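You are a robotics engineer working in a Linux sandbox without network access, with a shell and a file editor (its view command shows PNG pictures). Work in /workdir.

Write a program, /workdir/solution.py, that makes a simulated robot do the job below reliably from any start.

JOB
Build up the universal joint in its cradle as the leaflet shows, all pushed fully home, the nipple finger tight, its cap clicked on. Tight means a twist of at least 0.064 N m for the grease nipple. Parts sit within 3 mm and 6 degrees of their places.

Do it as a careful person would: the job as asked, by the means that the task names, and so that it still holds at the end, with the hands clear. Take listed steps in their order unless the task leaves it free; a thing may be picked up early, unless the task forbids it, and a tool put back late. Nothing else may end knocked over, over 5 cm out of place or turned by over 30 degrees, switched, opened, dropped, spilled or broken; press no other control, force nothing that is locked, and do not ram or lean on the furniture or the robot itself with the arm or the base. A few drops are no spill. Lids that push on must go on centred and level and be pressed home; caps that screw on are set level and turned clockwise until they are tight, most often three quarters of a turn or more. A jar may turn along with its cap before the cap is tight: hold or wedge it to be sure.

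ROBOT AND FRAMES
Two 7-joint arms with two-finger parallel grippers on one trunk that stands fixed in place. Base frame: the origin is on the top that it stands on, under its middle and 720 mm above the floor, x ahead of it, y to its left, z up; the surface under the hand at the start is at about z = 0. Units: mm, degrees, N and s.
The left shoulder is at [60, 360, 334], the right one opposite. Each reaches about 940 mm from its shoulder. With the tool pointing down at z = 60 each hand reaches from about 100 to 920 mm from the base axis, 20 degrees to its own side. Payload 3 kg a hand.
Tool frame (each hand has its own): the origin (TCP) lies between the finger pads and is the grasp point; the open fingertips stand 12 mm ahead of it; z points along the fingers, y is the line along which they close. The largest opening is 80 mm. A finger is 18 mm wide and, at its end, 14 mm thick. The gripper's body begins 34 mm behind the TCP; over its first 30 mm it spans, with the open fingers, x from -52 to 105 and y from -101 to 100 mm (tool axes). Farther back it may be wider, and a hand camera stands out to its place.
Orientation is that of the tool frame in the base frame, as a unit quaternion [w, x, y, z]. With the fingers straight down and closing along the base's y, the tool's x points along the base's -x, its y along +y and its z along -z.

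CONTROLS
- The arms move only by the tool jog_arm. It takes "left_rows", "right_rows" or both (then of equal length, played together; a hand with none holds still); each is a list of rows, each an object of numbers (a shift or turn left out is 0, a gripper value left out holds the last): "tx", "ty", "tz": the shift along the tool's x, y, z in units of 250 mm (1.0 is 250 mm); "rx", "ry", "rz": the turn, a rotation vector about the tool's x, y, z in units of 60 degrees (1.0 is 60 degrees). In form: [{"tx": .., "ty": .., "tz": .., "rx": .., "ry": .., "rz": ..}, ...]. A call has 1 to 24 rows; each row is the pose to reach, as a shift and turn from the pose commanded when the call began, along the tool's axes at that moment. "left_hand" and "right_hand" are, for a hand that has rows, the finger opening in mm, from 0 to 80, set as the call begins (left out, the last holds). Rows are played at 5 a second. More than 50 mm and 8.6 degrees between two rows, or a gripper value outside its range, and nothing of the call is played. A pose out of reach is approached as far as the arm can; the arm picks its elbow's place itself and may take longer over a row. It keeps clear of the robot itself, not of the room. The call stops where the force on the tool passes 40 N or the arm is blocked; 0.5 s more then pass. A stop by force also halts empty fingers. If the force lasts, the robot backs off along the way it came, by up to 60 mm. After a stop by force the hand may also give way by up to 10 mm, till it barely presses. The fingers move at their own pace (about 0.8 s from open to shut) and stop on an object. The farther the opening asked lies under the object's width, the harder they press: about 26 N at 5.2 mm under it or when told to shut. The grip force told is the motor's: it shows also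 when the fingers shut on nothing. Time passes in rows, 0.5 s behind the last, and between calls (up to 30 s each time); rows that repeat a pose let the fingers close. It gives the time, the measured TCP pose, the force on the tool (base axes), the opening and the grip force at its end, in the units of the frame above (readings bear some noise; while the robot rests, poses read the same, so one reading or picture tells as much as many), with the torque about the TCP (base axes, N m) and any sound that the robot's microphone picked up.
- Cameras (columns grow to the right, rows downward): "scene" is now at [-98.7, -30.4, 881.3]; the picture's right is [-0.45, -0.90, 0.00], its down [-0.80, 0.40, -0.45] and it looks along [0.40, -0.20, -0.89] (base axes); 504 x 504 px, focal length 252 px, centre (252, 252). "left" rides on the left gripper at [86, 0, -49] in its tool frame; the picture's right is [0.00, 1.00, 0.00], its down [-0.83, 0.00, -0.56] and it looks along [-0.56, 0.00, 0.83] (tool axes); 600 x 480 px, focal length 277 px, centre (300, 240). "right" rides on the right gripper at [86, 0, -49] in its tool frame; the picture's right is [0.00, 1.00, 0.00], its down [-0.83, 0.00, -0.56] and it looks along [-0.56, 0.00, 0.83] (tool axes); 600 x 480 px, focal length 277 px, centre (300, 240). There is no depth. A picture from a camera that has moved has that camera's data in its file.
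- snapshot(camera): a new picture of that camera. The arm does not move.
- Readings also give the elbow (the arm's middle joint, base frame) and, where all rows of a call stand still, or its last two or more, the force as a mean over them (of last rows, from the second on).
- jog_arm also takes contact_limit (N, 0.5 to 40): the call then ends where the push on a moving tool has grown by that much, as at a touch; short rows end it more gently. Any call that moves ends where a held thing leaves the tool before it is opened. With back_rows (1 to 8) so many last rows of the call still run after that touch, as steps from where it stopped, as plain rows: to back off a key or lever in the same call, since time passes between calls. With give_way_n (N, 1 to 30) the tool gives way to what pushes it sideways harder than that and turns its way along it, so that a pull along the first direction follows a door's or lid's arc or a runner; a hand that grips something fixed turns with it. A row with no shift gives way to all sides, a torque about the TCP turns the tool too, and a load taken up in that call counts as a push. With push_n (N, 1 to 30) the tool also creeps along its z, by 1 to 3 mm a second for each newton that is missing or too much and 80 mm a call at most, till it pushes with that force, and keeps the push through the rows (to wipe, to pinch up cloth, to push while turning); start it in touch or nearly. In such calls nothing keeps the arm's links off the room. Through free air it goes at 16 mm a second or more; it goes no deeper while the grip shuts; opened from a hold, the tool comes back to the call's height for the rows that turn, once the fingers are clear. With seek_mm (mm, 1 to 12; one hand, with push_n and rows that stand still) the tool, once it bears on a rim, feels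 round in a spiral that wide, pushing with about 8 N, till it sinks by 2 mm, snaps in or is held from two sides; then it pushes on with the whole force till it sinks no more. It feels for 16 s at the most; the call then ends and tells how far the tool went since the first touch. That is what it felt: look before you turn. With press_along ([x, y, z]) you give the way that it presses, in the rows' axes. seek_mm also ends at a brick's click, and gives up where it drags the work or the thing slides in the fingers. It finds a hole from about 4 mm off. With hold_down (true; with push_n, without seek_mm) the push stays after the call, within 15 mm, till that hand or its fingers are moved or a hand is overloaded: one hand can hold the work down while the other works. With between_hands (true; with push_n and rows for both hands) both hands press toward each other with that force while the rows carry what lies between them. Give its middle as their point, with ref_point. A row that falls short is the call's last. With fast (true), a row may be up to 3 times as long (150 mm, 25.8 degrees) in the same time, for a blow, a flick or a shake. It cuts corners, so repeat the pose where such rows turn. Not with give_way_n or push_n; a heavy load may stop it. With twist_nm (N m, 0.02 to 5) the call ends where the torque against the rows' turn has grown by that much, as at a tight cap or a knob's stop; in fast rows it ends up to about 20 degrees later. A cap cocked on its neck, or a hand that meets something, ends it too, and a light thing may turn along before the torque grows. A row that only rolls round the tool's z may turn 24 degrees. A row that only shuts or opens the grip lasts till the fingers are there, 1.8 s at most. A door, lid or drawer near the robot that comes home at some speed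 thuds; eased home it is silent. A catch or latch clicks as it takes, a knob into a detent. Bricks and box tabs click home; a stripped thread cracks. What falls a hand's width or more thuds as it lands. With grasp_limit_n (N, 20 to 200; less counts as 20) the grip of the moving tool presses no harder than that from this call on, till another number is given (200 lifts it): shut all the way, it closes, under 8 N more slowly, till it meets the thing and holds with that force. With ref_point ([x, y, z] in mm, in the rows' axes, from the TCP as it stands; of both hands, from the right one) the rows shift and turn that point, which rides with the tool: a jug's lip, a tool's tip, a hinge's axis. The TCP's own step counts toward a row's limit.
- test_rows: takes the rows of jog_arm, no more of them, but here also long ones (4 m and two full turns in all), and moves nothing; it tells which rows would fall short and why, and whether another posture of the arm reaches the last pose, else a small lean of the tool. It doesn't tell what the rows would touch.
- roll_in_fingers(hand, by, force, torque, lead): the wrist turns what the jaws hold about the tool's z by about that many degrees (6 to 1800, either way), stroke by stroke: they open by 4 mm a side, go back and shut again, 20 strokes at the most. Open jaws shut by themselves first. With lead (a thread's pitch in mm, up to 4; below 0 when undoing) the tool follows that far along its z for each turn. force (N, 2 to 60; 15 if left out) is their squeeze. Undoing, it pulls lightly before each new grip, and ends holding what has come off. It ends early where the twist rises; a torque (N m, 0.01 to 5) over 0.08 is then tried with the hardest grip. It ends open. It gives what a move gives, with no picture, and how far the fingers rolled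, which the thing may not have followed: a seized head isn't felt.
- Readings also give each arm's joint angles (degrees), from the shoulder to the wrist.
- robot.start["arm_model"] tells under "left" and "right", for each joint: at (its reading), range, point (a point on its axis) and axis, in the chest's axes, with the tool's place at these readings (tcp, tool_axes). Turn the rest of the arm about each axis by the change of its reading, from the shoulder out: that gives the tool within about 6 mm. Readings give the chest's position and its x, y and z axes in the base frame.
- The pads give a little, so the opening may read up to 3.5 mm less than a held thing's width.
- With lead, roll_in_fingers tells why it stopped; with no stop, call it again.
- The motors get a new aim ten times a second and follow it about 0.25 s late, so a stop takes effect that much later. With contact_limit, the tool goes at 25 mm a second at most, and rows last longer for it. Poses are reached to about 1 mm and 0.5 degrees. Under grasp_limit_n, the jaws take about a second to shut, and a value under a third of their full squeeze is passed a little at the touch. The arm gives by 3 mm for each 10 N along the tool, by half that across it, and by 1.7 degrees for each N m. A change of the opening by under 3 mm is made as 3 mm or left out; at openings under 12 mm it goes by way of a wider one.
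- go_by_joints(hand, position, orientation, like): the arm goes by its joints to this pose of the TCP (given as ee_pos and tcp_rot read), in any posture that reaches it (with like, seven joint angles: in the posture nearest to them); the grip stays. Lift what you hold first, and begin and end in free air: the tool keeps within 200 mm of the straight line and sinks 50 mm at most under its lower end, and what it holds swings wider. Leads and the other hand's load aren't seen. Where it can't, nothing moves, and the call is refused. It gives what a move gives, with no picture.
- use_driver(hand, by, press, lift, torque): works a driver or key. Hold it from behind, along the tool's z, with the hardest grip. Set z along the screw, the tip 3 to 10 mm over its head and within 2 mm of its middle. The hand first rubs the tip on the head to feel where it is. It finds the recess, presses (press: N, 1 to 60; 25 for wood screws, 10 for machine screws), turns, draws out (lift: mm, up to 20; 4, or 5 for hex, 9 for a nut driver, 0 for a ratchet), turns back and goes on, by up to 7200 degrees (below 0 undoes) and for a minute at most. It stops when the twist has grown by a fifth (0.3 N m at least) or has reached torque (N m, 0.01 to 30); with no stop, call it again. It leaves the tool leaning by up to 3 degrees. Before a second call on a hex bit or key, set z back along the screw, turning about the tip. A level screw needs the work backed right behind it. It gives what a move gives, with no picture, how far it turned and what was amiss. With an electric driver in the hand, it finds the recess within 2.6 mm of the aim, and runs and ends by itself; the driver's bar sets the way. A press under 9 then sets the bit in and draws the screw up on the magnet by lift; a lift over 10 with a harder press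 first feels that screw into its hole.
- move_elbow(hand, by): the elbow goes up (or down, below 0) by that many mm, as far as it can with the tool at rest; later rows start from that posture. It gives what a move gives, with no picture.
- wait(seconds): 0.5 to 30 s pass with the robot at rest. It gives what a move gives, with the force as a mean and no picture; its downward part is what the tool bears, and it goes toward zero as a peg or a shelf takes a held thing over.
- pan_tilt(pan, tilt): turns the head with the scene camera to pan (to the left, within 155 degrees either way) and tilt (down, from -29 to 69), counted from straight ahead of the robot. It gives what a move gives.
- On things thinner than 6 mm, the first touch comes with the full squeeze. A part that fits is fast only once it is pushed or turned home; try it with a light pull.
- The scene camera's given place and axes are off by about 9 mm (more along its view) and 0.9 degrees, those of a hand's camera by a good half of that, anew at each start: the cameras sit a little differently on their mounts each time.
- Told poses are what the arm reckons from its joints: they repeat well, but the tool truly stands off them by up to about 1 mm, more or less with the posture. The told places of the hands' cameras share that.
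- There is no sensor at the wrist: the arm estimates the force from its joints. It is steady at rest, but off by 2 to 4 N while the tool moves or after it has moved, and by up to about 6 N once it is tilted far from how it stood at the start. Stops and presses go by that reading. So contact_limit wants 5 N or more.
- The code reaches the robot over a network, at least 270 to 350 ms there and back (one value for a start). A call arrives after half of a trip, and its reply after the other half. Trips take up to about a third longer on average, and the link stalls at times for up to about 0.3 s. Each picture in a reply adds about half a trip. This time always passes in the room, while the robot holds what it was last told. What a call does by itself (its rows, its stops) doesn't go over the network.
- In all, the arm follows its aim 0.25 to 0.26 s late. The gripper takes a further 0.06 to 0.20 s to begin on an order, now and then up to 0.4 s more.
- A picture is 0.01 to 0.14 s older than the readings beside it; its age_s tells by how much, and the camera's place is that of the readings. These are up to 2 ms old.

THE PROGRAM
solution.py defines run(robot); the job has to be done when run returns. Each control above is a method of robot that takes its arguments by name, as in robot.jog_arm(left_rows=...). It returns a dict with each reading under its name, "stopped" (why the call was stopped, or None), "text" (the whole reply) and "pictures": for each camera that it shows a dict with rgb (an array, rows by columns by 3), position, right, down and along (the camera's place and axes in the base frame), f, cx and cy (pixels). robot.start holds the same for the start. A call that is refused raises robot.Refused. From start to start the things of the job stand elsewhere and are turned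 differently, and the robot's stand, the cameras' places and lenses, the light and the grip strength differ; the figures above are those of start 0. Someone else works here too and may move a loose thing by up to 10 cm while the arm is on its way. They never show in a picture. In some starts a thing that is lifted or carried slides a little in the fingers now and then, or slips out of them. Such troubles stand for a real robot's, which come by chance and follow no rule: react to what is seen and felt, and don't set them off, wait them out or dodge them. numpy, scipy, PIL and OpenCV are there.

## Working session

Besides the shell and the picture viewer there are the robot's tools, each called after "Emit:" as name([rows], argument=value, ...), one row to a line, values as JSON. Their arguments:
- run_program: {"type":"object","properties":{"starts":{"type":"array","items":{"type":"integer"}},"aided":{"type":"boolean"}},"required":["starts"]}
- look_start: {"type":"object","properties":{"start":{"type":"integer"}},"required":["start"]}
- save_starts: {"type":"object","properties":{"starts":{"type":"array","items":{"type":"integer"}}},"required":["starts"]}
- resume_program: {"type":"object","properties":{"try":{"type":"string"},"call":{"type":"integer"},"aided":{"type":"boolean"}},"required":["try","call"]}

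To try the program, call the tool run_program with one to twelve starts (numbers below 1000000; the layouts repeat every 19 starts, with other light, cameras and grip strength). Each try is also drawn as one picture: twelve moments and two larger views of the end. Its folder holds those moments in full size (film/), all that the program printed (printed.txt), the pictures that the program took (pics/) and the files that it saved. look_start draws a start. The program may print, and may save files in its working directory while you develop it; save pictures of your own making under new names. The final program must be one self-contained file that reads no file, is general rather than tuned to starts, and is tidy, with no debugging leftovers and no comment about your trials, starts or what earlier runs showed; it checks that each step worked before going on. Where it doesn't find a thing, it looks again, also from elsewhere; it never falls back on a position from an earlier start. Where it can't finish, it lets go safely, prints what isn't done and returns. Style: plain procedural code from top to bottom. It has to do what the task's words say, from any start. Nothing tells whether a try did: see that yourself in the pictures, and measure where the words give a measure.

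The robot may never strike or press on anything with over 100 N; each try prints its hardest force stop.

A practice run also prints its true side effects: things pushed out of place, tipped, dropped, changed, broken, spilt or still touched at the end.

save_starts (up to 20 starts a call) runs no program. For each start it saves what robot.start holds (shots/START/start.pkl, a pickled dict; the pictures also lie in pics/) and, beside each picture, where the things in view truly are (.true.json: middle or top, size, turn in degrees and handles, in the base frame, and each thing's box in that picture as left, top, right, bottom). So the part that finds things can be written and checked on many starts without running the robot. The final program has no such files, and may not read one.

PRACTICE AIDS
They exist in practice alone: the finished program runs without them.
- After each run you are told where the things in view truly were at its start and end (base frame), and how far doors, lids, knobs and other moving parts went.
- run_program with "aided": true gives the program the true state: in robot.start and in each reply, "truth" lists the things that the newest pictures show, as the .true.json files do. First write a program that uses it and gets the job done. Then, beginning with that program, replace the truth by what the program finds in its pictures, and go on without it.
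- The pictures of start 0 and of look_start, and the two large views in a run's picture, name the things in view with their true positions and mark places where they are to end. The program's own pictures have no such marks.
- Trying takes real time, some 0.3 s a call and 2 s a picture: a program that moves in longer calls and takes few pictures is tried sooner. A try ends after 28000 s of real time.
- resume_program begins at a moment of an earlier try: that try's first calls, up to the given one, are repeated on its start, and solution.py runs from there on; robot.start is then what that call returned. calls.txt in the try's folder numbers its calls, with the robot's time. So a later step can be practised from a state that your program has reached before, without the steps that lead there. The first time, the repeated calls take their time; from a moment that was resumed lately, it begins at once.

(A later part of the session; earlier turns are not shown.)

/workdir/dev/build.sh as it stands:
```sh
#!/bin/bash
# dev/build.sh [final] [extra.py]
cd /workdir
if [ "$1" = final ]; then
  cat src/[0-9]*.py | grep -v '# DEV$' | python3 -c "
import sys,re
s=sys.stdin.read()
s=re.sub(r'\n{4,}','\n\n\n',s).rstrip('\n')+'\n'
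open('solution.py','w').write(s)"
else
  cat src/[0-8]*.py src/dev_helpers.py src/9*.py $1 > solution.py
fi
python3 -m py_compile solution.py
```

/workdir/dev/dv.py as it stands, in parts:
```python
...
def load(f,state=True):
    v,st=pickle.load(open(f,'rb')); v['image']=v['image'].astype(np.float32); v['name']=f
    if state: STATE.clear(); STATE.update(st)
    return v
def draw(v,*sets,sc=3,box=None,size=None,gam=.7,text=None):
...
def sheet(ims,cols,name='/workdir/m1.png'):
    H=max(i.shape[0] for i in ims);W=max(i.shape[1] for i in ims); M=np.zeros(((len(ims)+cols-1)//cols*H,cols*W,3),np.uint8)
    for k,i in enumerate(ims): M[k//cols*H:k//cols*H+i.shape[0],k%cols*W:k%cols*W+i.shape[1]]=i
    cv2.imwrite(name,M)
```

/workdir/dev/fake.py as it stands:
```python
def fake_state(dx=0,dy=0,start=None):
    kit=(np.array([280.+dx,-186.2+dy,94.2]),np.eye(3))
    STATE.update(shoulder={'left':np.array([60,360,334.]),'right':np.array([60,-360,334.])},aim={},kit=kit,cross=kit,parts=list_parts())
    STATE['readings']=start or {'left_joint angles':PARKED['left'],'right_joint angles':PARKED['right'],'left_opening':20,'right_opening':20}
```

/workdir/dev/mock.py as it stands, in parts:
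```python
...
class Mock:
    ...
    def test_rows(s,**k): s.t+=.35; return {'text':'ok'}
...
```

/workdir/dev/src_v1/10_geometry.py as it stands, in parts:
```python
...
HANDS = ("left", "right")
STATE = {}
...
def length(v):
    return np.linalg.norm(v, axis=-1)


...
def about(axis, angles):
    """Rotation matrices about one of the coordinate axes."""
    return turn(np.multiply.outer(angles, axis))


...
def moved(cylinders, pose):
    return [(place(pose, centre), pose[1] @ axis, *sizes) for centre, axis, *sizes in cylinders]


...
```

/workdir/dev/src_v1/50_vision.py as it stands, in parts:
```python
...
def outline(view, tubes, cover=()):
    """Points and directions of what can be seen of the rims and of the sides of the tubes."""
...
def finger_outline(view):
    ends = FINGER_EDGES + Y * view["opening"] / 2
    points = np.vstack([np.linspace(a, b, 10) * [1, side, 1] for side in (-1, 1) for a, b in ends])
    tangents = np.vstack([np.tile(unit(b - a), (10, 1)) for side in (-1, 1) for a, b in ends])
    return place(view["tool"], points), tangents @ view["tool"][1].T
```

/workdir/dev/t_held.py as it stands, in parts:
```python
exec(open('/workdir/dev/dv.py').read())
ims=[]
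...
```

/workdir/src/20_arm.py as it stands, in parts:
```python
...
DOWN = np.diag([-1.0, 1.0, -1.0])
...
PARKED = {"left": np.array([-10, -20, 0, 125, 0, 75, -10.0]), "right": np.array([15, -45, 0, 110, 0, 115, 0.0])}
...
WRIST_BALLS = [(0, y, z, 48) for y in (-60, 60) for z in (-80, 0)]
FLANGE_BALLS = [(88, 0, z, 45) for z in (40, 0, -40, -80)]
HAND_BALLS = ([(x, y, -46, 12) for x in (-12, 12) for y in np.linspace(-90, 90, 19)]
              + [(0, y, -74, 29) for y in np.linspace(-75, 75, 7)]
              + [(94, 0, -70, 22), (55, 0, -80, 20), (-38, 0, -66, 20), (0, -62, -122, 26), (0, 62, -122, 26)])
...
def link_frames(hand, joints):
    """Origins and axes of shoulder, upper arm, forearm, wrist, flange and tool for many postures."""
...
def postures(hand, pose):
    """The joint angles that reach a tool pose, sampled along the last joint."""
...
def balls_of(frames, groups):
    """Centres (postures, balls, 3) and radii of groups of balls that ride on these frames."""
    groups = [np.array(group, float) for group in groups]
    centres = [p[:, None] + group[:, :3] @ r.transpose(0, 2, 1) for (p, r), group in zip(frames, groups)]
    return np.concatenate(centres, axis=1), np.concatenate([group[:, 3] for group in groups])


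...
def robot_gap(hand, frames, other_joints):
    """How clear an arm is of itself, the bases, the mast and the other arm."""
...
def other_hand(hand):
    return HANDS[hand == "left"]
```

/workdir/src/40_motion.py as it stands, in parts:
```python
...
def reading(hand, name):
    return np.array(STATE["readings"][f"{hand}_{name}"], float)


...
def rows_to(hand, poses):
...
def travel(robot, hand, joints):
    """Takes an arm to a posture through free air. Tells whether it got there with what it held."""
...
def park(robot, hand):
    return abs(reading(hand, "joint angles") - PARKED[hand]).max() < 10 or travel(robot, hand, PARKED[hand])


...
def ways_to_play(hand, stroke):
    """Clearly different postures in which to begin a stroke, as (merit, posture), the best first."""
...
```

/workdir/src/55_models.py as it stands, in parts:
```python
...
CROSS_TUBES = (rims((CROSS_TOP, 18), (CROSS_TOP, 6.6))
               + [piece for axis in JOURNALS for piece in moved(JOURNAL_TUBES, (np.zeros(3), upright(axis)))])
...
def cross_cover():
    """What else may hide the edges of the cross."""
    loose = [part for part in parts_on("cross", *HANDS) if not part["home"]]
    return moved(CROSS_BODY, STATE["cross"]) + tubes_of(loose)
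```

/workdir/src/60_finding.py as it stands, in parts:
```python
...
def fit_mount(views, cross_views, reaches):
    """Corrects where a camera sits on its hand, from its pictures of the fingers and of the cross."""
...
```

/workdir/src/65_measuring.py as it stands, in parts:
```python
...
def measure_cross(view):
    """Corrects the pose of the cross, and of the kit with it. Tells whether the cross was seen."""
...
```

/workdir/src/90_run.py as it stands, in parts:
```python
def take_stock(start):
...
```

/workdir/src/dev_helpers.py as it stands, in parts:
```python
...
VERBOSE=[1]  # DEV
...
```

View /workdir/m1.png

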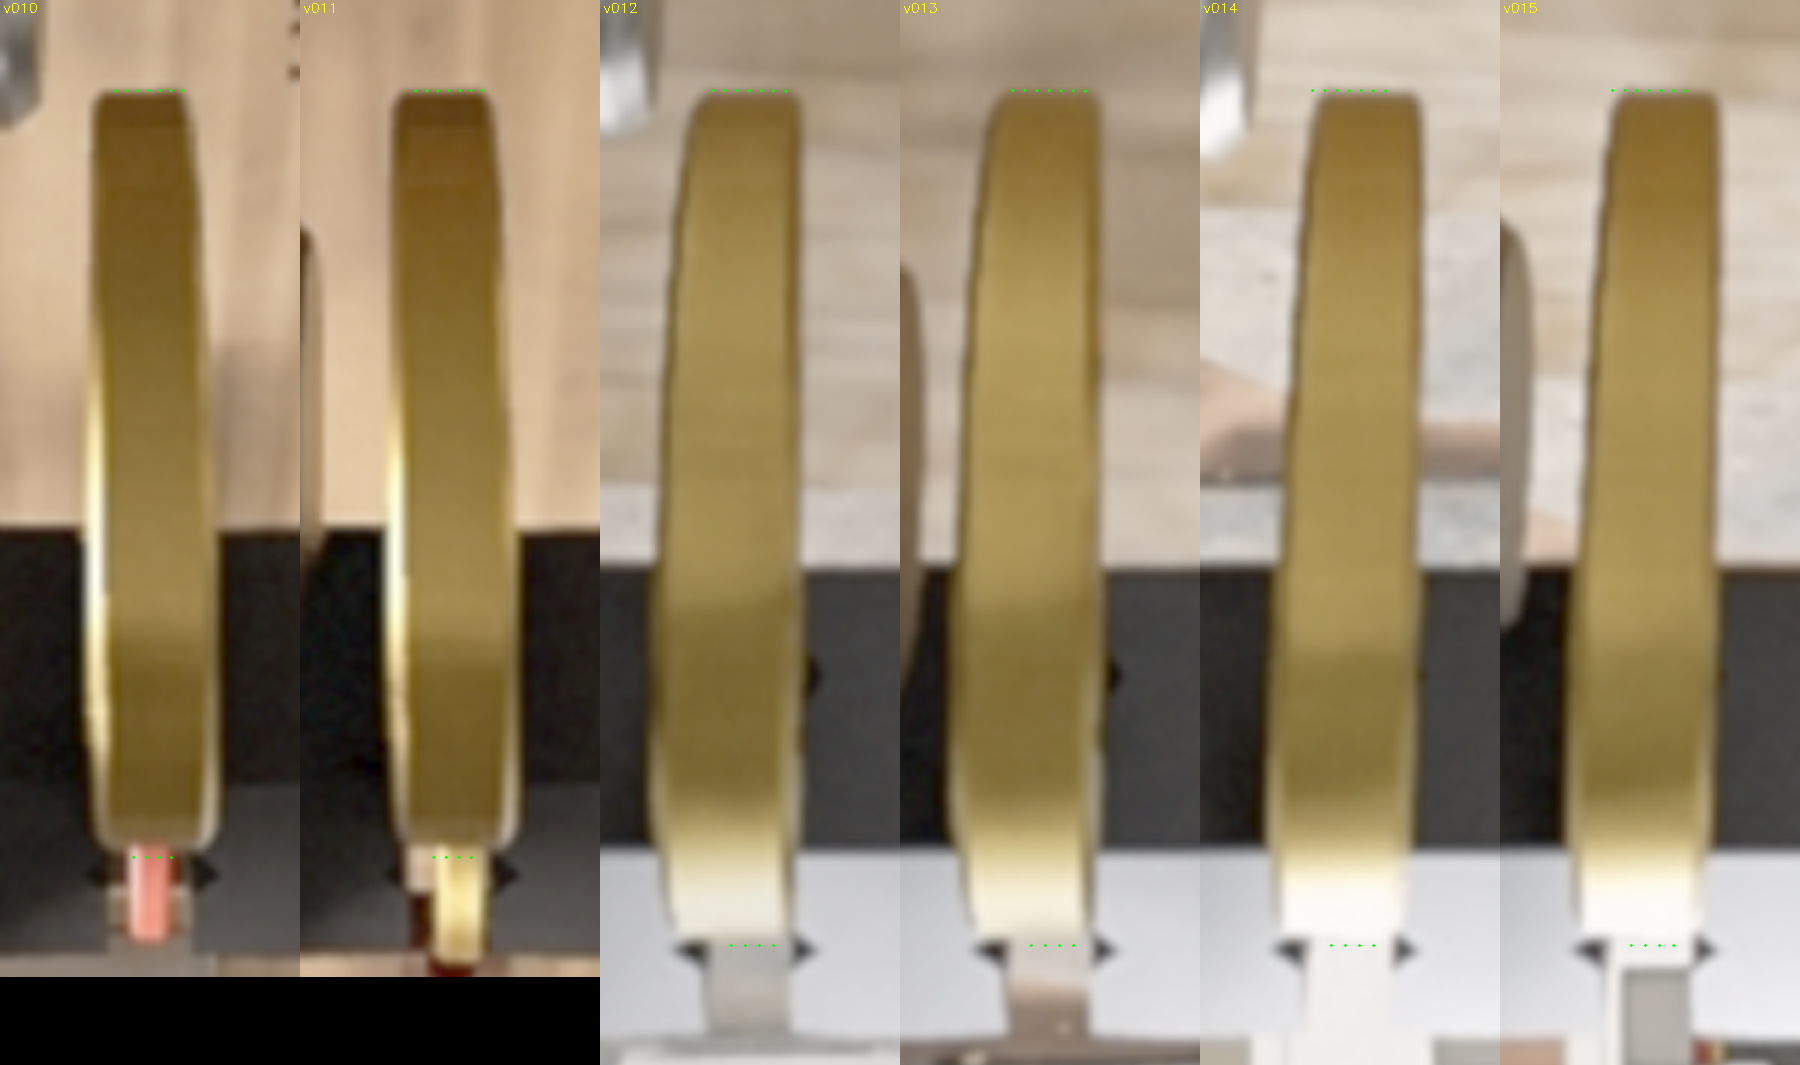

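```bash
cd /workdir; grep -e mount -e calibrated runs/017_start3/printed.txt runs/018_start3/printed.txt runs/018_start4/printed.txt; grep "cross v" runs/017_start3/printed.txt | head -30; cat > dev/t_cal.py <<'EOF'
exec(open('/workdir/dev/dv.py').read())
R='/workdir/runs/018_start3/'
vs=[load(R+'v%03d.pkl'%n) for n in (5,6,7,8,10,11)]
for v in vs: v.pop('n',None)
def report():
    C=STATE['cross']
    for v in vs:
        STATE['cross']=C; v.pop('clear',None); measure_cross(v)
    STATE['cross']=C
report()
ims=[]
measure_cross(vs[-1]); ims.append(draw(vs[-1],outline(vs[-1],moved(CROSS_TUBES,STATE['cross']),cross_cover())[0],sc=2.6,box=[0,90,340,450]))
fit_mount(vs,vs,(4,2.5,1.5,1.5)); print(STATE['cross'][0]); STATE['level']=STATE['cross'][0][2]
report()
measure_cross(vs[-1]); ims.append(draw(vs[-1],outline(vs[-1],moved(CROSS_TUBES,STATE['cross']),cross_cover())[0],finger_outline(vs[-1])[0],sc=2.6,box=[0,90,340,450]))
sheet(ims,2)
EOF
python3 dev/t_cal.py
```

```text
runs/017_start3/printed.txt:   mount left [-2.64 -1.27 -2.83  0.59 -0.3  -0.09  0.    0.    0.    0.    0.    0.  ]
runs/017_start3/printed.txt:   mount left [-2.07 -1.97 -2.61  0.16 -0.57  0.03  2.29  0.29  0.6  -0.04  0.03  0.02]
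runs/017_start3/printed.txt:   calibrated left [ 330.29 -185.71   94.6 ] [-0.04  0.03  0.02] [0.89 0.86 0.86 0.86]
runs/017_start3/printed.txt:   mount right [-1.28  1.9  -0.07  0.31  0.12  0.33  0.    0.    0.    0.    0.    0.  ]
runs/017_start3/printed.txt:   mount right [-1.08  1.22  0.17 -0.13 -0.    0.33  1.97  1.5  -0.48 -0.05  0.02 -0.04]
runs/017_start3/printed.txt:   calibrated right [ 329.26 -187.21   94.12] [-0.09  0.05 -0.02] [0.87 0.85 0.87 0.85]
runs/018_start3/printed.txt:   mount right [-1.31  2.07 -0.05  0.39  0.15  0.35  0.    0.    0.    0.    0.    0.  ]
runs/018_start3/printed.txt:   mount right [-1.33  0.92  0.36 -0.37  0.17  0.36  1.81  2.45 -0.14 -0.04  0.02 -0.06]
runs/018_start3/printed.txt:   calibrated right [ 329.81 -186.55   93.86] [-0.04  0.02 -0.06] [0.86 0.88 0.88 0.89]
runs/018_start3/printed.txt:   mount left [-2.57 -1.34 -2.84  0.56 -0.34 -0.07  0.    0.    0.    0.    0.    0.  ]
runs/018_start3/printed.txt:   mount left [-1.83 -2.08 -2.58  0.12 -0.64  0.17  0.62 -2.03  1.32 -0.02  0.03 -0.07]
runs/018_start3/printed.txt:   calibrated left [ 330.42 -185.58   95.18] [-0.06  0.05 -0.13] [0.85 0.85 0.86 0.86]
runs/018_start4/printed.txt:   mount right [2.28 3.65 4.12 0.22 0.14 0.13 0.   0.   0.   0.   0.   0.  ]
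runs/018_start4/printed.txt:   mount right [ 1.82  2.71  4.5  -0.42  0.42  0.14  1.93  0.6   0.43 -0.04  0.06 -0.09]
runs/018_start4/printed.txt:   calibrated right [ 278.93 -335.4    94.43] [-0.04  0.06 -0.09] [0.85 0.85 0.82 0.84]
runs/018_start4/printed.txt:   mount left [ 3.72 -0.96  4.65  0.7   0.18 -0.25  0.    0.    0.    0.    0.    0.  ]
runs/018_start4/printed.txt:   mount left [ 3.59 -1.86  5.06  0.08  0.21 -0.32  2.02  1.89  0.85 -0.04  0.01  0.04]
runs/018_start4/printed.txt:   calibrated left [ 280.95 -336.51   95.28] [-0.07  0.08 -0.04] [0.79 0.82 0.84 0.82]
   cross v10 [ 330.71 -185.11   93.66] [ 0.01 -0.04  0.12] 0.8
   cross v11 [ 331.   -184.9    93.81] [ 0.05 -0.05  0.14] 0.69
   cross v12 [ 330.99 -185.09   93.7 ] [ 0.02 -0.01 -0.17] 0.78
   cross v13 [ 330.43 -185.22   94.36] [-0.01 -0.05 -0.18] 0.92
   cross v14 [ 330.8  -185.51   94.15] [-0.   -0.04 -0.22] 0.85
   cross v16 [ 331.   -185.65   94.25] [-0.01 -0.01 -0.25] 0.77
   cross v17 [ 331.11 -185.68   94.01] [ 0.03 -0.07 -0.34] 0.69
   cross v18 [ 330.01 -185.4    94.06] [ 0.01 -0.05  0.  ] 0.67
   cross v19 [ 330.   -185.44   94.05] [ 0.02 -0.04  0.03] 0.65
   cross v20 [ 330.08 -185.41   94.05] [-0.01  0.01 -0.16] 0.76
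   cross v21 [ 330.39 -185.59   94.14] [ 0.01 -0.   -0.65] 0.75
   cross v22 [ 330.18 -185.9    94.1 ] [-0.01 -0.05  0.34] 0.67
   cross v23 [ 330.   -185.92   93.96] [ 0.01 -0.04  0.26] 0.67
   cross v24 [ 330.7  -185.66   94.3 ] [-0.01  0.   -0.12] 0.74
   cross v25 [ 330.59 -185.54   94.08] [ 0.01 -0.06 -0.14] 0.71
   cross v26 [ 330.2  -185.45   94.06] [ 0.   -0.07  0.08] 0.66
   cross v27 [ 329.9  -185.33   94.11] [-0.02 -0.02  0.03] 0.69
   cross v28 [ 330.6  -185.92   94.1 ] [-0.    0.02  0.03] 0.78
   cross v29 [ 330.46 -185.58   94.35] [ 0.05 -0.06 -0.67] 0.67
   cross v30 [ 330.45 -185.72   94.35] [ 0.05 -0.   -1.08] 0.71
   cross v31 [ 330.38 -185.69   94.04] [ 0.02 -0.06 -1.32] 0.69
   cross v32 [ 330.24 -185.76   94.08] [-0.02  0.05 -1.29] 0.76
   cross v33 [ 330.38 -185.91   94.06] [ 0.01 -0.02 -1.07] 0.69
   cross v34 [ 329.89 -185.97   94.27] [-0.02 -0.06 -0.27] 0.64
   cross v35 [ 329.75 -185.82   94.24] [ 0.02 -0.06  0.09] 0.67
   cross v36 [ 329.77 -185.67   94.09] [-0.01  0.01  0.04] 0.76
   cross v37 [ 329.89 -185.93   94.21] [-0.02  0.03 -0.32] 0.71
   cross v38 [ 329.95 -185.8    94.1 ] [ 0.02 -0.04  0.35] 0.65
   cross v39 [ 329.74 -186.1    94.15] [ 0.01 -0.06  0.11] 0.67
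   cross v40 [ 329.54 -185.86   94.2 ] [-0.   -0.02 -0.03] 0.73
   cross vNone [ 330.24 -185.66   95.3 ] [-0.01  0.01 -0.03] 0.84
   cross vNone [ 330.54 -185.48   95.31] [-0.01  0.01 -0.11] 0.85
   cross vNone [ 330.5  -185.67   95.14] [-0.01  0.01 -0.15] 0.87
   cross vNone [ 330.36 -185.5    95.12] [ 0.01  0.02 -0.13] 0.87
   cross vNone [ 330.55 -185.14   93.88] [0.06 0.01 0.02] 0.71
   cross vNone [ 329.93 -187.11   94.45] [-0.05  0.09  0.44] 0.53
   cross vNone [ 329.93 -187.11   94.45] [-0.05  0.09  0.44] 0.53
   mount left [-1.61 -1.64 -1.99  0.18 -0.7   0.08  0.57  1.55 -0.67 -0.06 -0.01 -0.41]
[ 330.49 -185.56   93.78]
   cross vNone [ 330.25 -185.99   93.92] [-0.01  0.01  0.06] 0.85
   cross vNone [ 330.66 -185.53   94.08] [-0.01  0.01 -0.01] 0.85
   cross vNone [ 330.56 -185.75   94.08] [-0.01  0.01 -0.06] 0.86
   cross vNone [ 330.49 -185.41   94.04] [-0.    0.01 -0.03] 0.88
   cross vNone [ 330.57 -184.34   93.49] [ 0.05 -0.    0.1 ] 0.72
   cross vNone [ 330.5  -185.24   93.53] [0.03 0.07 0.52] 0.66
   cross vNone [ 330.5  -185.24   93.53] [0.03 0.07 0.52] 0.66
```

View /workdir/m1.png

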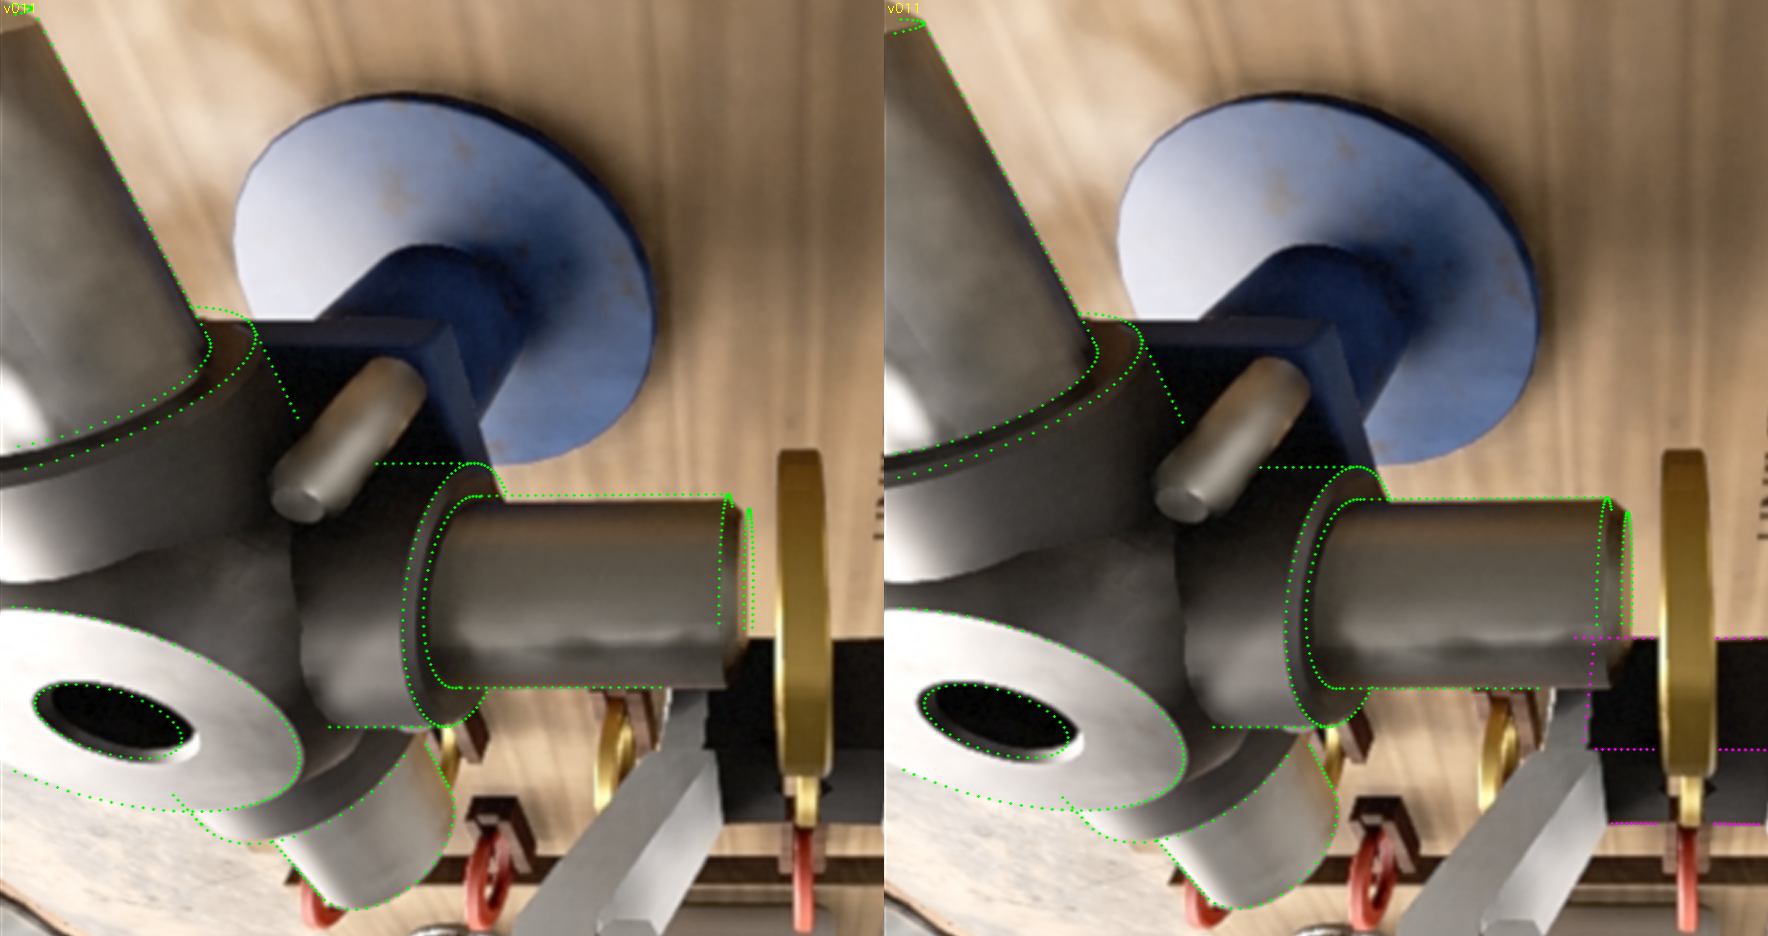

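```bash
cd /workdir; grep -il seal runs/0*/printed.txt; ls dev; for r in 003 004 005 006 007 011 012 013 014 015; do echo == $r; grep -n -i seal runs/${r}_start*/printed.txt | cut -c1-260 | head -8; done
```

```text
runs/004_start0/printed.txt
runs/005_start0/printed.txt
runs/006_start0/printed.txt
runs/007_start0/printed.txt
ba.py
build.sh
cal_left0.pkl
dv.py
e1.py
edge.py
exp.sh
fake.py
geo2.py
geo_cross.py
geo_fing.py
ik.py
kin.py
layouts.py
lib0.py
lib1.py
mock.py
mont.py
mount0.pkl
show.py
src_v1
t.py
t_c2.py
t_c3.py
t_cal.py
t_cap.py
t_cups.py
t_fing.py
t_held.py
t_kit.py
t_lens.py
t_models.py
t_models2.py
t_models3.py
t_models4.py
t_share.py
t_spot.py
x_short.py
== 003
== 004
31:[('rubber seal', [205.0, 45.0, 32.0], -90.0, 90)]
== 005
5:[('rubber seal', [208.0, -186.0, 122.0], -90.0, 90)]
== 006
3:       [('rubber seal', [205.0, 42.0, 33.0], -90.0, 90)]
5:       [('rubber seal', [205.0, 43.0, 33.0], -90.0, 90)]
7:       [('rubber seal', [205.0, 43.0, 33.0], -90.0, 90)]
9:       [('rubber seal', [205.0, 43.0, 32.0], -90.0, 90)]
12:       [('rubber seal', [205.0, 43.0, 32.0], -90.0, 90)]
14:       [('rubber seal', [205.0, 43.0, 32.0], -90.0, 90)]
16:       [('rubber seal', [205.0, 43.0, 33.0], -90.0, 90)]
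17:[('rubber seal', [205.0, 43.0, 32.0], -90.0, 90)]
== 007
50:[('dust ring', [246.0, -184.0, 94.0], -90.0, 90), ('rubber seal', [240.0, -184.0, 94.0], -91.0, 90), ('lorry joint cross', [280.0, -184.0, 94.0], -90.0, 0), ('joint board', [300.0, -184.0, 50.0], -90.0, 0)]
== 011
== 012
== 013
== 014
== 015
```

```bash
cd /workdir; sed -n '22,45p' runs/004_start0/printed.txt | cut -c1-200; echo; cut -c1-200 runs/005_start0/printed.txt | head -12; echo; cut -c1-200 runs/006_start0/printed.txt | head -24; ls runs/006_start0 runs/005_start0 runs/006_start0/pics
```

```text
s=30.5 35.3 [247.4, -185.8, 98.3] e [-0.1 -0.   0. ] F [-7.2, -0.6, -0.3] M [0.16, -0.15, 0.04] op 35.0 25.9 J [50, 28, 21, 121, -17, 34, 82]
       [('dust ring', [247.0, -186.0, 94.0], -90.0, 90)]
open 38.2 [247.4, -185.8, 98.3] e [-0.2 -0.   0.1] F [-1.3, -1.1, -1.0] M [0.18, -0.16, 0.02] op 50.0 0.1 J [50, 28, 21, 121, -17, 34, 83]
[('dust ring', [247.0, -186.0, 94.0], -90.0, 90), ('lorry joint cross', [280.0, -186.0, 94.0], -90.0, 0), ('joint board', [300.0, -186.0, 50.0], -90.0, 0)]
down 47.2 [205.5, 43.7, 36.2] e [-0.1 -0.   0.1] F [-1.2, -0.3, 0.6] M [0.03, -0.4, -0.14] op 56.0 0.0 J [50, 14, 8, 162, -28, 4, 86]
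grip 37 50.0 [205.7, 43.3, 37.4] e [-0.3 -0.1  0.1] F [0.7, -2.0, 2.7] M [0.19, 0.03, -0.13] op 37.1 0.8 J [50, 14, 9, 162, -28, 4, 86]
grip 33 52.2 [205.4, 44.4, 37.4] e [-0.3 -0.   0.1] F [1.6, 3.4, 4.5] M [0.09, 0.08, -0.3] op 34.6 4.4 J [50, 14, 9, 162, -28, 4, 85]
   EXTRA {'stops so far': '1, the hardest at 40 N', 'stopped in row 1 (left hand)': 'the force on the tool passed its limit at 40 N (the readings are from after the stop); the commanded pose is now th
grip 0 53.3 [205.6, 45.9, 37.7] e [-0.5 -0.2  0. ] F [0.2, -1.7, 0.5] M [0.13, -0.17, 0.03] op 31.8 0.0 J [50, 14, 8, 162, -28, 4, 86]
[('rubber seal', [205.0, 45.0, 32.0], -90.0, 90)]
   EXTRA {'stops so far': '1, the hardest at 40 N'}
lift 55.7 [205.5, 45.9, 143.7] e [-0.1 -0.2 -0.1] F [1.4, 0.0, -0.6] M [-0.06, -0.14, -0.16] op 31.1 0.1 J [39, -13, 30, 166, 14, 26, 55]
   EXTRA {'stops so far': '1, the hardest at 40 N'}
[]
   EXTRA {'stops so far': '1, the hardest at 40 N'}
pre 59.8 [207.8, -183.6, 99.6] e [-0.  -0.2 -0. ] F [0.1, -0.9, 0.7] M [0.06, -0.08, 0.0] op 31.1 0.0 J [46, 27, 28, 124, -23, 34, 90]
[]
   EXTRA {'stops so far': '1, the hardest at 40 N'}
s=61 62.8 [219.2, -183.9, 99.5] e [-0.  -0.2 -0. ] F [-1.4, -0.4, -1.2] M [0.17, -0.31, -0.04] op 31.1 0.0 J [46, 28, 28, 123, -22, 34, 89]
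       []
   EXTRA {'stops so far': '1, the hardest at 40 N'}
s=55 64.6 [226.1, -183.6, 99.8] e [-0.  -0.2 -0. ] F [-1.7, -0.2, 0.5] M [-0.06, -0.55, -0.17] op 31.1 0.1 J [45, 28, 27, 123, -22, 34, 88]
       []
   EXTRA {'stops so far': '1, the hardest at 40 N'}

down 46.6 [204.7, 42.8, 39.3] e [-0.2 -0.1  0.1] F [-0.2, -1.1, 0.6] M [0.18, -0.29, -0.19] op 56.0 0.1
grip 36 48.9 [204.7, 42.7, 39.5] e [-0.2 -0.1  0.1] F [-0.3, -1.9, 0.7] M [0.15, -0.24, -0.21] op 36.0 0.0
grip 32 52.0 [205.1, 42.6, 39.5] e [-0.2 -0.1  0.1] F [1.4, -0.3, 0.8] M [-0.11, -0.05, -0.2] op 32.2 2.3
lift 54.4 [204.8, 42.8, 142.4] e [ 0.1 -0.2  0.1] F [0.0, 0.3, -2.6] M [0.0, -0.17, -0.12] op 31.8 1.6
[('rubber seal', [208.0, -186.0, 122.0], -90.0, 90)]
   EXTRA {'heard': 'thud'}
pre 58.3 [206.4, -186.1, 100.2] e [ 0.1 -0.2  0.1] F [0.3, 0.0, -0.1] M [-0.14, -0.24, -0.04] op 31.5 0.1
[]
s=67 60.7 [212.0, -186.4, 100.6] e [ 0.1 -0.2  0.1] F [-1.3, -1.4, -1.2] M [0.23, -0.24, -0.14] op 31.5 0.2
       []
s=63 62.3 [216.2, -186.4, 100.4] e [ 0.1 -0.2  0.1] F [-0.5, -0.6, 0.2] M [0.02, -0.13, -0.19] op 31.5 0.1
       []

down 46.7 [205.0, 42.9, 38.5] e [-0.1 -0.  -0. ] F [0.0, -1.3, 1.2] M [0.18, -0.26, -0.15] op 56.0 0.2
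grip 39 48.9 [205.1, 42.9, 38.6] e [-0.2 -0.1  0.1] F [0.2, -1.3, 1.1] M [0.18, -0.25, -0.16] op 38.8 0.1
       [('rubber seal', [205.0, 42.0, 33.0], -90.0, 90)]
grip 36 50.9 [205.1, 42.7, 38.7] e [-0.2 -0.1  0.1] F [0.7, -2.2, 2.1] M [0.12, -0.09, -0.18] op 36.0 0.7
       [('rubber seal', [205.0, 43.0, 33.0], -90.0, 90)]
grip 33 53.5 [204.9, 42.9, 39.2] e [-0.2 -0.1  0.1] F [1.1, -2.1, 1.2] M [0.29, 0.05, -0.16] op 31.5 1.1
       [('rubber seal', [205.0, 43.0, 33.0], -90.0, 90)]
grip 30 55.5 [205.2, 43.1, 38.7] e [ 0.1 -0.3  0.1] F [0.5, -1.1, -0.4] M [0.1, -0.09, -0.21] op 30.8 3.2
       [('rubber seal', [205.0, 43.0, 32.0], -90.0, 90)]
   EXTRA {'stopped in row 2 (left hand)': 'the held thing left the tool; the commanded pose is now the measured one'} stopped in row 2 (left hand): the held thing left the tool; the commanded pose is 
grip 27 57.0 [205.1, 43.1, 38.7] e [ 0.1 -0.3  0.1] F [0.2, -1.4, 0.1] M [0.1, -0.1, -0.18] op 25.5 1.6
       [('rubber seal', [205.0, 43.0, 32.0], -90.0, 90)]
grip 24 59.2 [205.1, 43.2, 38.9] e [ 0.1 -0.3  0.1] F [1.2, -0.5, 0.1] M [0.11, -0.08, -0.03] op 23.4 3.3
       [('rubber seal', [205.0, 43.0, 32.0], -90.0, 90)]
grip 0 62.1 [205.1, 43.3, 38.9] e [ 0.2 -0.3  0.1] F [1.0, -0.6, -0.5] M [0.05, -0.07, 0.0] op 16.4 23.5
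       [('rubber seal', [205.0, 43.0, 33.0], -90.0, 90)]
[('rubber seal', [205.0, 43.0, 32.0], -90.0, 90)]
down 71.5 [204.8, 42.5, 56.8] e [ 0.2 -0.3  0.1] F [-0.2, 0.9, 0.9] M [-0.17, -0.23, -0.01] op 23.4 0.1
wall 73.9 [204.8, 42.6, 56.7] e [ 0.2 -0.3  0.1] F [-0.1, 0.8, 1.0] M [-0.15, -0.21, -0.01] op 5.2 26.1
[('rubber seal', [205.0, 43.0, 32.0], -90.0, 91)]
lift 76.3 [204.3, 42.9, 163.1] e [ 0.1 -0.2 -0. ] F [0.9, -0.7, -1.9] M [0.04, -0.13, -0.21] op 5.2 26.1
[]
pre 80.2 [207.1, -185.9, 117.8] e [ 0.2 -0.3  0.1] F [-0.6, -1.3, -1.3] M [0.27, -0.29, -0.14] op 5.2 26.2
[]
runs/005_start0:
calls.txt
film
film.png
pics
printed.txt
seal_after.pkl
seal_grip32.pkl
seal_grip36.pkl
seal_high.pkl
seal_home.pkl
seal_pre.pkl
solution.py

runs/006_start0:
after.pkl
calls.txt
end.pkl
film
film.png
g0.pkl
g24.pkl
g30.pkl
high.pkl
on.pkl
pics
pre.pkl
prepush.pkl
printed.txt
pushed.pkl
released.pkl
solution.py
wall.pkl

runs/006_start0/pics:
046_left.json
046_left.png
049_left.json
049_left.png
052_left.json
052_left.png
055_left.json
055_left.png
060_left.json
060_left.png
064_left.json
064_left.png
066_left.json
066_left.png
075_left.json
075_left.png
079_left.json
079_left.png
083_left.json
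083_left.png
094_left.json
094_left.png
097_left.json
097_left.png
```

```bash
cd /workdir; cat > dev/x_probe.py <<'EOF'
import re
def run(robot):
    take_stock(robot.start); VERBOSE[0]=0
    STATE['kit']=STATE['cross']=(np.array([330,-186.2,94.2]),np.eye(3))
    out=[]
    for hand in HANDS:
        park(robot,other_hand(hand))
        for yaw in (0,90,180,270):
            R0=about(Z,yaw)@DOWN
            W=ways_to_play(hand,[(np.array([380,-300,260.]),R0),(np.array([380,-300,100.]),R0),(np.array([300,-300,100.]),R0)])
            if not W or not travel(robot,hand,W[0][1]): print('no',hand,yaw); continue
            q0=reading(hand,'joint angles')
            for lean,tilt in ((0,0),(30,0),(55,0),(0,30)):
                R=about(Y,tilt)@about(X,-lean)@R0
                for y,z in ((-360,100),(-320,100),(-280,100),(-240,100),(-320,20),(-450,40)):
                    if hand=='left' and y==-450: continue
                    xs=np.r_[360,300-7*np.arange(23)]
                    text=robot.test_rows(**{hand+'_rows':rows_to(hand,[(np.array([x,y,z],float),R) for x in xs])})['text']
                    m=re.search(r'row (\d+): ([^;]*)',text)
                    out.append((hand,yaw,lean,tilt,y,z,xs[int(m[1])-1] if m else None,m[2] if m else '',q0,text))
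                    print(out[-1][:8])
    pickle.dump(out,open('probe.pkl','wb'))
EOF
dev/build.sh dev/x_probe.py
```

```text
(no output)
```

Emit:
run_program(starts=[3], aided=true)

```text
start 3: the program ran to its end; ended at 58 s after 94 calls; force stops 0; side effects: none; picture: runs/019_start3/film.png
truly, at the start (base frame, mm): 
truly, at the end (base frame, mm): dust ring middle [255.0, -37.0, 33.0], turned -90.0 degrees; rubber seal middle [255.0, 43.0, 33.0], turned -90.0 degrees; needle cup middle [265.0, -335.0, 34.0], turned -90.0 degrees; dust ring middle [313.0, -37.0, 33.0], turned -90.0 degrees; rubber seal middle [313.0, 43.0, 33.0], turned -90.0 degrees; needle cup middle [265.0, -415.0, 34.0], turned -90.0 degrees; dust ring middle [371.0, -37.0, 33.0], turned -90.0 degrees; rubber seal middle [371.0, 43.0, 33.0], turned -90.0 degrees; needle cup middle [350.0, -335.0, 34.0], turned -90.0 degrees; dust ring middle [429.0, -37.0, 33.0], turned -90.0 degrees; rubber seal middle [429.0, 43.0, 33.0], turned -90.0 degrees; needle cup middle [350.0, -415.0, 34.0], turned -90.0 degrees; grease nipple middle [435.0, -336.0, 33.0], turned -90.0 degrees; dust cap middle [181.0, -317.0, 7.0], turned 173.0 degrees; wing nut middle [350.0, 341.0, 157.0], turned -90.0 degrees; copper washer middle [350.0, 341.0, 143.0], turned -90.0 degrees
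eft', 180, 30, 0, -320, 20, np.int64(202), "the arm would meet the robot's body")
('left', 180, 55, 0, -360, 100, np.int64(209), "the arm would meet the robot's body")
('left', 180, 55, 0, -320, 100, np.int64(188), "the arm would meet the robot's body")
('left', 180, 55, 0, -280, 100, np.int64(160), "the arm would meet the robot's body")
('left', 180, 55, 0, -240, 100, None, '')
('left', 180, 55, 0, -320, 20, np.int64(188), "the arm would meet the robot's body")
('left', 180, 0, 30, -360, 100, np.int64(360), 'the arm is stretched')
('left', 180, 0, 30, -320, 100, np.int64(167), "the arm would meet the robot's body")
('left', 180, 0, 30, -280, 100, np.int64(167), "the arm would meet the robot's body")
('left', 180, 0, 30, -240, 100, np.int64(153), "the arm would meet the robot's body")
('left', 180, 0, 30, -320, 20, np.int64(174), "the arm would meet the robot's body")
('left', 270, 0, 0, -360, 100, np.int64(258), "the arm would meet the robot's body")
('left', 270, 0, 0, -320, 100, np.int64(251), "the arm would meet the robot's body")
('left', 270, 0, 0, -280, 100, np.int64(237), "the arm would meet the robot's body")
('left', 270, 0, 0, -240, 100, np.int64(167), "the arm would meet the robot's body")
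('left', 270, 0, 0, -320, 20, np.int64(258), "the arm would meet the robot's body")
('left', 270, 30, 0, -360, 100, np.int64(258), "the arm would meet the robot's body")
('left', 270, 30, 0, -320, 100, np.int64(244), "the arm would meet the robot's body")
('left', 270, 30, 0, -280, 100, np.int64(209), "the arm would meet the robot's body")
('left', 270, 30, 0, -240, 100, None, '')
('left', 270, 30, 0, -320, 20, np.int64(244), "the arm would meet the robot's body")
('left', 270, 55, 0, -360, 100, np.int64(251), "the arm would meet the robot's body")
('left', 270, 55, 0, -320, 100, np.int64(237), "the arm would meet the robot's body")
('left', 270, 55, 0, -280, 100, np.int64(188), "the arm would meet the robot's body")
('left', 270, 55, 0, -240, 100, None, '')
('left', 270, 55, 0, -320, 20, np.int64(244), 'joint 6 at its end (1 is at the shoulder)')
('left', 270, 0, 30, -360, 100, np.int64(360), 'the arm is stretched')
('left', 270, 0, 30, -320, 100, np.int64(209), "the arm would meet the robot's body")
('left', 270, 0, 30, -280, 100, np.int64(188), "the arm would meet the robot's body")
('left', 270, 0, 30, -240, 100, None, '')
('left', 270, 0, 30, -320, 20, np.int64(216), "the arm would meet the robot's body")
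no right 0
no right 90
no right 180
no right 270
```

```bash
cd /workdir; grep -v "^('" runs/019_start3/printed.txt | cut -c1-250; cat > dev/t_probe.py <<'EOF'
exec(open('/workdir/dev/dv.py').read())
fake_state(50,0)
out=pickle.load(open(glob.glob('/workdir/runs/%s*/probe.pkl'%sys.argv[1])[0],'rb'))
print(out[0][9])
for hand,yaw,lean,tilt,y,z,x,why,q0,text in out:
    if x is None or x==360: continue
    R=about(Y,tilt)@about(X,-lean)@about(Z,yaw)@DOWN
    pose=(np.array([x+3.5,y,z]),R); Q=postures(hand,pose)
    if not len(Q): print(hand,yaw,lean,tilt,y,z,x,why[:25],'no posture'); continue
    q=Q[length(Q-q0).argmin()]; fr=link_frames(hand,q)
    hb=balls_of(fr[5:],[HAND_BALLS]); fl=balls_of(fr[3:5],[WRIST_BALLS,FLANGE_BALLS])
    def ax(b):
        d=length(b[0][0][:,:2]-[60,-360])-b[1]; k=d.argmin(); return '%4d at z %4d'%(d[k],b[0][0][k,2])
    print(hand,yaw,lean,tilt,y,z,x,why[:25],'gap %3d best %3d'%(robot_gap(hand,fr,PARKED[other_hand(hand)])[0],robot_gap(hand,link_frames(hand,Q),PARKED[other_hand(hand)]).max()),'hand',ax(hb),'wrist',ax(fl))
EOF
python3 dev/t_probe.py 019
```

```text
no right 0
no right 90
no right 180
no right 270
left hand would fall short: row 9, 10, 11, 12, 13, 14, 15, 16, 17, 18, 19, 20, 21, 22, 23, 24 (row 9: the arm would meet the other arm; short by 7.0 mm and 0.0 degrees; no clear posture reaches the last pose from here)
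left 0 0 0 -360 100 251 the arm would meet the ot gap   9 best   9 hand   78 at z  170 wrist   91 at z  307
left 0 0 0 -320 100 251 the arm would meet the ro gap  15 best  15 hand   86 at z  170 wrist  116 at z  307
left 0 0 0 -280 100 230 the arm would meet the ro gap  19 best  19 hand   90 at z  169 wrist  134 at z  306
left 0 0 0 -240 100 174 the arm would meet the ro gap  26 best  26 hand   96 at z  174 wrist  122 at z  347
left 0 0 0 -320 20 265 the arm would meet the ro gap  21 best  21 hand   99 at z   89 wrist  122 at z  226
left 0 30 0 -360 100 251 the arm would meet the ro gap   9 best   9 hand   84 at z  160 wrist  140 at z  249
left 0 30 0 -320 100 237 the arm would meet the ro gap  16 best  16 hand   92 at z  160 wrist  163 at z  209
left 0 30 0 -280 100 195 the arm would meet the ro gap  25 best  25 hand  101 at z  160 wrist  154 at z  209
left 0 30 0 -240 100 146 the arm would meet the ro gap  32 best  32 hand   89 at z  184 wrist  159 at z  209
left 0 30 0 -320 20 244 the arm would meet the ro gap  19 best  19 hand   97 at z   80 wrist  169 at z  129
left 0 55 0 -360 100 251 the arm would meet the ro gap  15 best  15 hand   93 at z  140 wrist  175 at z  172
left 0 55 0 -320 100 223 the arm would meet the ro gap  -6 best  21 hand   99 at z  140 wrist  155 at z  302
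left 0 55 0 -280 100 160 the arm would meet the ro gap -94 best  37 hand  100 at z  200 wrist  155 at z  301
left 0 55 0 -320 20 223 the arm would meet the ro gap   3 best  21 hand   99 at z   60 wrist  160 at z  224
left 0 0 30 -320 100 174 the arm would meet the ot gap   4 best   4 hand   59 at z  207 wrist  119 at z  325
left 0 0 30 -280 100 167 the arm would meet the ro gap  25 best  25 hand   80 at z  207 wrist  135 at z  326
left 0 0 30 -240 100 146 the arm would meet the ro gap  23 best  23 hand   94 at z  145 wrist  148 at z  327
left 0 0 30 -320 20 216 the arm would meet the ro gap  19 best  19 hand   97 at z  127 wrist  152 at z  246
left 90 0 0 -360 100 258 the arm would meet the ro gap  22 best  22 hand   97 at z  174 wrist  120 at z  307
left 90 0 0 -320 100 258 the arm would meet the ro gap  33 best  33 hand  102 at z  146 wrist  149 at z  307
left 90 0 0 -280 100 237 the arm would meet the ro gap  31 best  31 hand  101 at z  145 wrist  152 at z  346
left 90 0 0 -240 100 174 the arm would meet the ro gap  24 best  24 hand   98 at z  173 wrist  122 at z  346
left 90 0 0 -320 20 258 the arm would meet the ro gap  33 best  33 hand  102 at z   65 wrist  149 at z  226
left 90 30 0 -360 100 258 the arm would meet the ro gap  26 best  26 hand  100 at z  145 wrist  166 at z  209
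left 90 30 0 -320 100 244 the arm would meet the ro gap  29 best  29 hand   98 at z  145 wrist  169 at z  209
left 90 30 0 -280 100 209 the arm would meet the ro gap  27 best  27 hand   99 at z  145 wrist  164 at z  209
left 90 30 0 -320 20 244 the arm would meet the ro gap  29 best  29 hand   98 at z   65 wrist  169 at z  129
left 90 55 0 -360 100 251 the arm would meet the ro gap  23 best  23 hand   96 at z  136 wrist  175 at z  172
left 90 55 0 -320 100 237 the arm would meet the ro gap  32 best  32 hand  102 at z  136 wrist  185 at z  172
left 90 55 0 -280 100 188 the arm would meet the ro gap  32 best  32 hand  106 at z  136 wrist  181 at z  172
left 90 55 0 -320 20 244 joint 6, 7 at its end (1  gap  38 best  38 hand  108 at z   56 wrist  191 at z   92
left 90 0 30 -320 100 209 the arm would meet the ro gap  33 best  33 hand   89 at z  184 wrist  173 at z  317
left 90 0 30 -280 100 188 the arm would meet the ro gap  32 best  32 hand   90 at z  184 wrist  165 at z  209
left 90 0 30 -320 20 216 the arm would meet the ro gap  26 best  26 hand   96 at z  104 wrist  175 at z  239
left 180 0 0 -360 100 209 the arm would meet the ro gap  -6 best  20 hand   94 at z  166 wrist   63 at z  307
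left 180 0 0 -320 100 209 the arm would meet the ro gap   6 best  26 hand  101 at z  166 wrist   93 at z  307
left 180 0 0 -280 100 202 the arm would meet the ot gap  24 best  38 hand  114 at z  165 wrist  121 at z  346
left 180 0 0 -240 100 174 the arm would meet the ro gap  19 best  19 hand   96 at z  174 wrist  122 at z  347
left 180 0 0 -320 20 209 the arm would meet the ro gap  23 best  23 hand  101 at z   86 wrist   93 at z  227
left 180 30 0 -360 100 209 the arm would meet the ro gap  22 best  22 hand   99 at z  157 wrist  120 at z  209
left 180 30 0 -320 100 202 the arm would meet the ro gap  32 best  32 hand  109 at z  157 wrist  133 at z  209
left 180 30 0 -280 100 160 the arm would meet the ro gap  22 best  22 hand   82 at z  184 wrist  131 at z  209
left 180 30 0 -240 100 146 the arm would meet the ro gap  31 best  31 hand   89 at z  184 wrist  159 at z  209
left 180 30 0 -320 20 202 the arm would meet the ro gap  31 best  31 hand  109 at z   77 wrist  133 at z  129
left 180 55 0 -360 100 209 the arm would meet the ro gap  28 best  28 hand  106 at z  137 wrist  139 at z  172
left 180 55 0 -320 100 188 the arm would meet the ro gap  34 best  34 hand  110 at z  200 wrist  150 at z  172
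left 180 55 0 -280 100 160 the arm would meet the ro gap  41 best  41 hand  100 at z  200 wrist  166 at z  172
left 180 55 0 -320 20 188 the arm would meet the ro gap  32 best  32 hand  110 at z  120 wrist  150 at z   92
left 180 0 30 -320 100 167 the arm would meet the ro gap  28 best  28 hand   97 at z  176 wrist  114 at z  325
left 180 0 30 -280 100 167 the arm would meet the ro gap  33 best  33 hand  111 at z  145 wrist  135 at z  326
left 180 0 30 -240 100 153 the arm would meet the ro gap  23 best  23 hand  101 at z  145 wrist  152 at z  327
left 180 0 30 -320 20 174 the arm would meet the ro gap  26 best  26 hand  104 at z   96 wrist  119 at z  245
left 270 0 0 -360 100 258 the arm would meet the ro gap  22 best  22 hand   97 at z  174 wrist   93 at z  307
left 270 0 0 -320 100 251 the arm would meet the ro gap  18 best  18 hand   96 at z  145 wrist  111 at z  306
left 270 0 0 -280 100 237 the arm would meet the ro gap  23 best  23 hand  101 at z  146 wrist  138 at z  307
left 270 0 0 -240 100 167 the arm would meet the ro gap  19 best  19 hand   96 at z  173 wrist  118 at z  346
left 270 0 0 -320 20 258 the arm would meet the ro gap  24 best  24 hand  102 at z   65 wrist  116 at z  226
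left 270 30 0 -360 100 258 the arm would meet the ro gap  22 best  22 hand  100 at z  145 wrist  144 at z  249
left 270 30 0 -320 100 244 the arm would meet the ro gap  20 best  20 hand   98 at z  145 wrist  169 at z  209
left 270 30 0 -280 100 209 the arm would meet the ro gap  21 best  21 hand   99 at z  145 wrist  164 at z  209
left 270 30 0 -320 20 244 the arm would meet the ro gap  20 best  20 hand   98 at z   65 wrist  169 at z  129
left 270 55 0 -360 100 251 the arm would meet the ro gap  18 best  18 hand   96 at z  136 wrist  175 at z  172
left 270 55 0 -320 100 237 the arm would meet the ro gap  24 best  24 hand  102 at z  136 wrist  185 at z  172
left 270 55 0 -280 100 188 the arm would meet the ro gap  28 best  28 hand  106 at z  136 wrist  181 at z  172
left 270 55 0 -320 20 244 joint 6 at its end (1 is  gap  22 best  30 hand  108 at z   56 wrist  167 at z  153
left 270 0 30 -320 100 209 the arm would meet the ro gap  31 best  31 hand   89 at z  184 wrist  146 at z  326
left 270 0 30 -280 100 188 the arm would meet the ro gap  32 best  32 hand   90 at z  184 wrist  147 at z  327
left 270 0 30 -320 20 216 the arm would meet the ro gap  18 best  18 hand   96 at z  104 wrist  152 at z  246
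```

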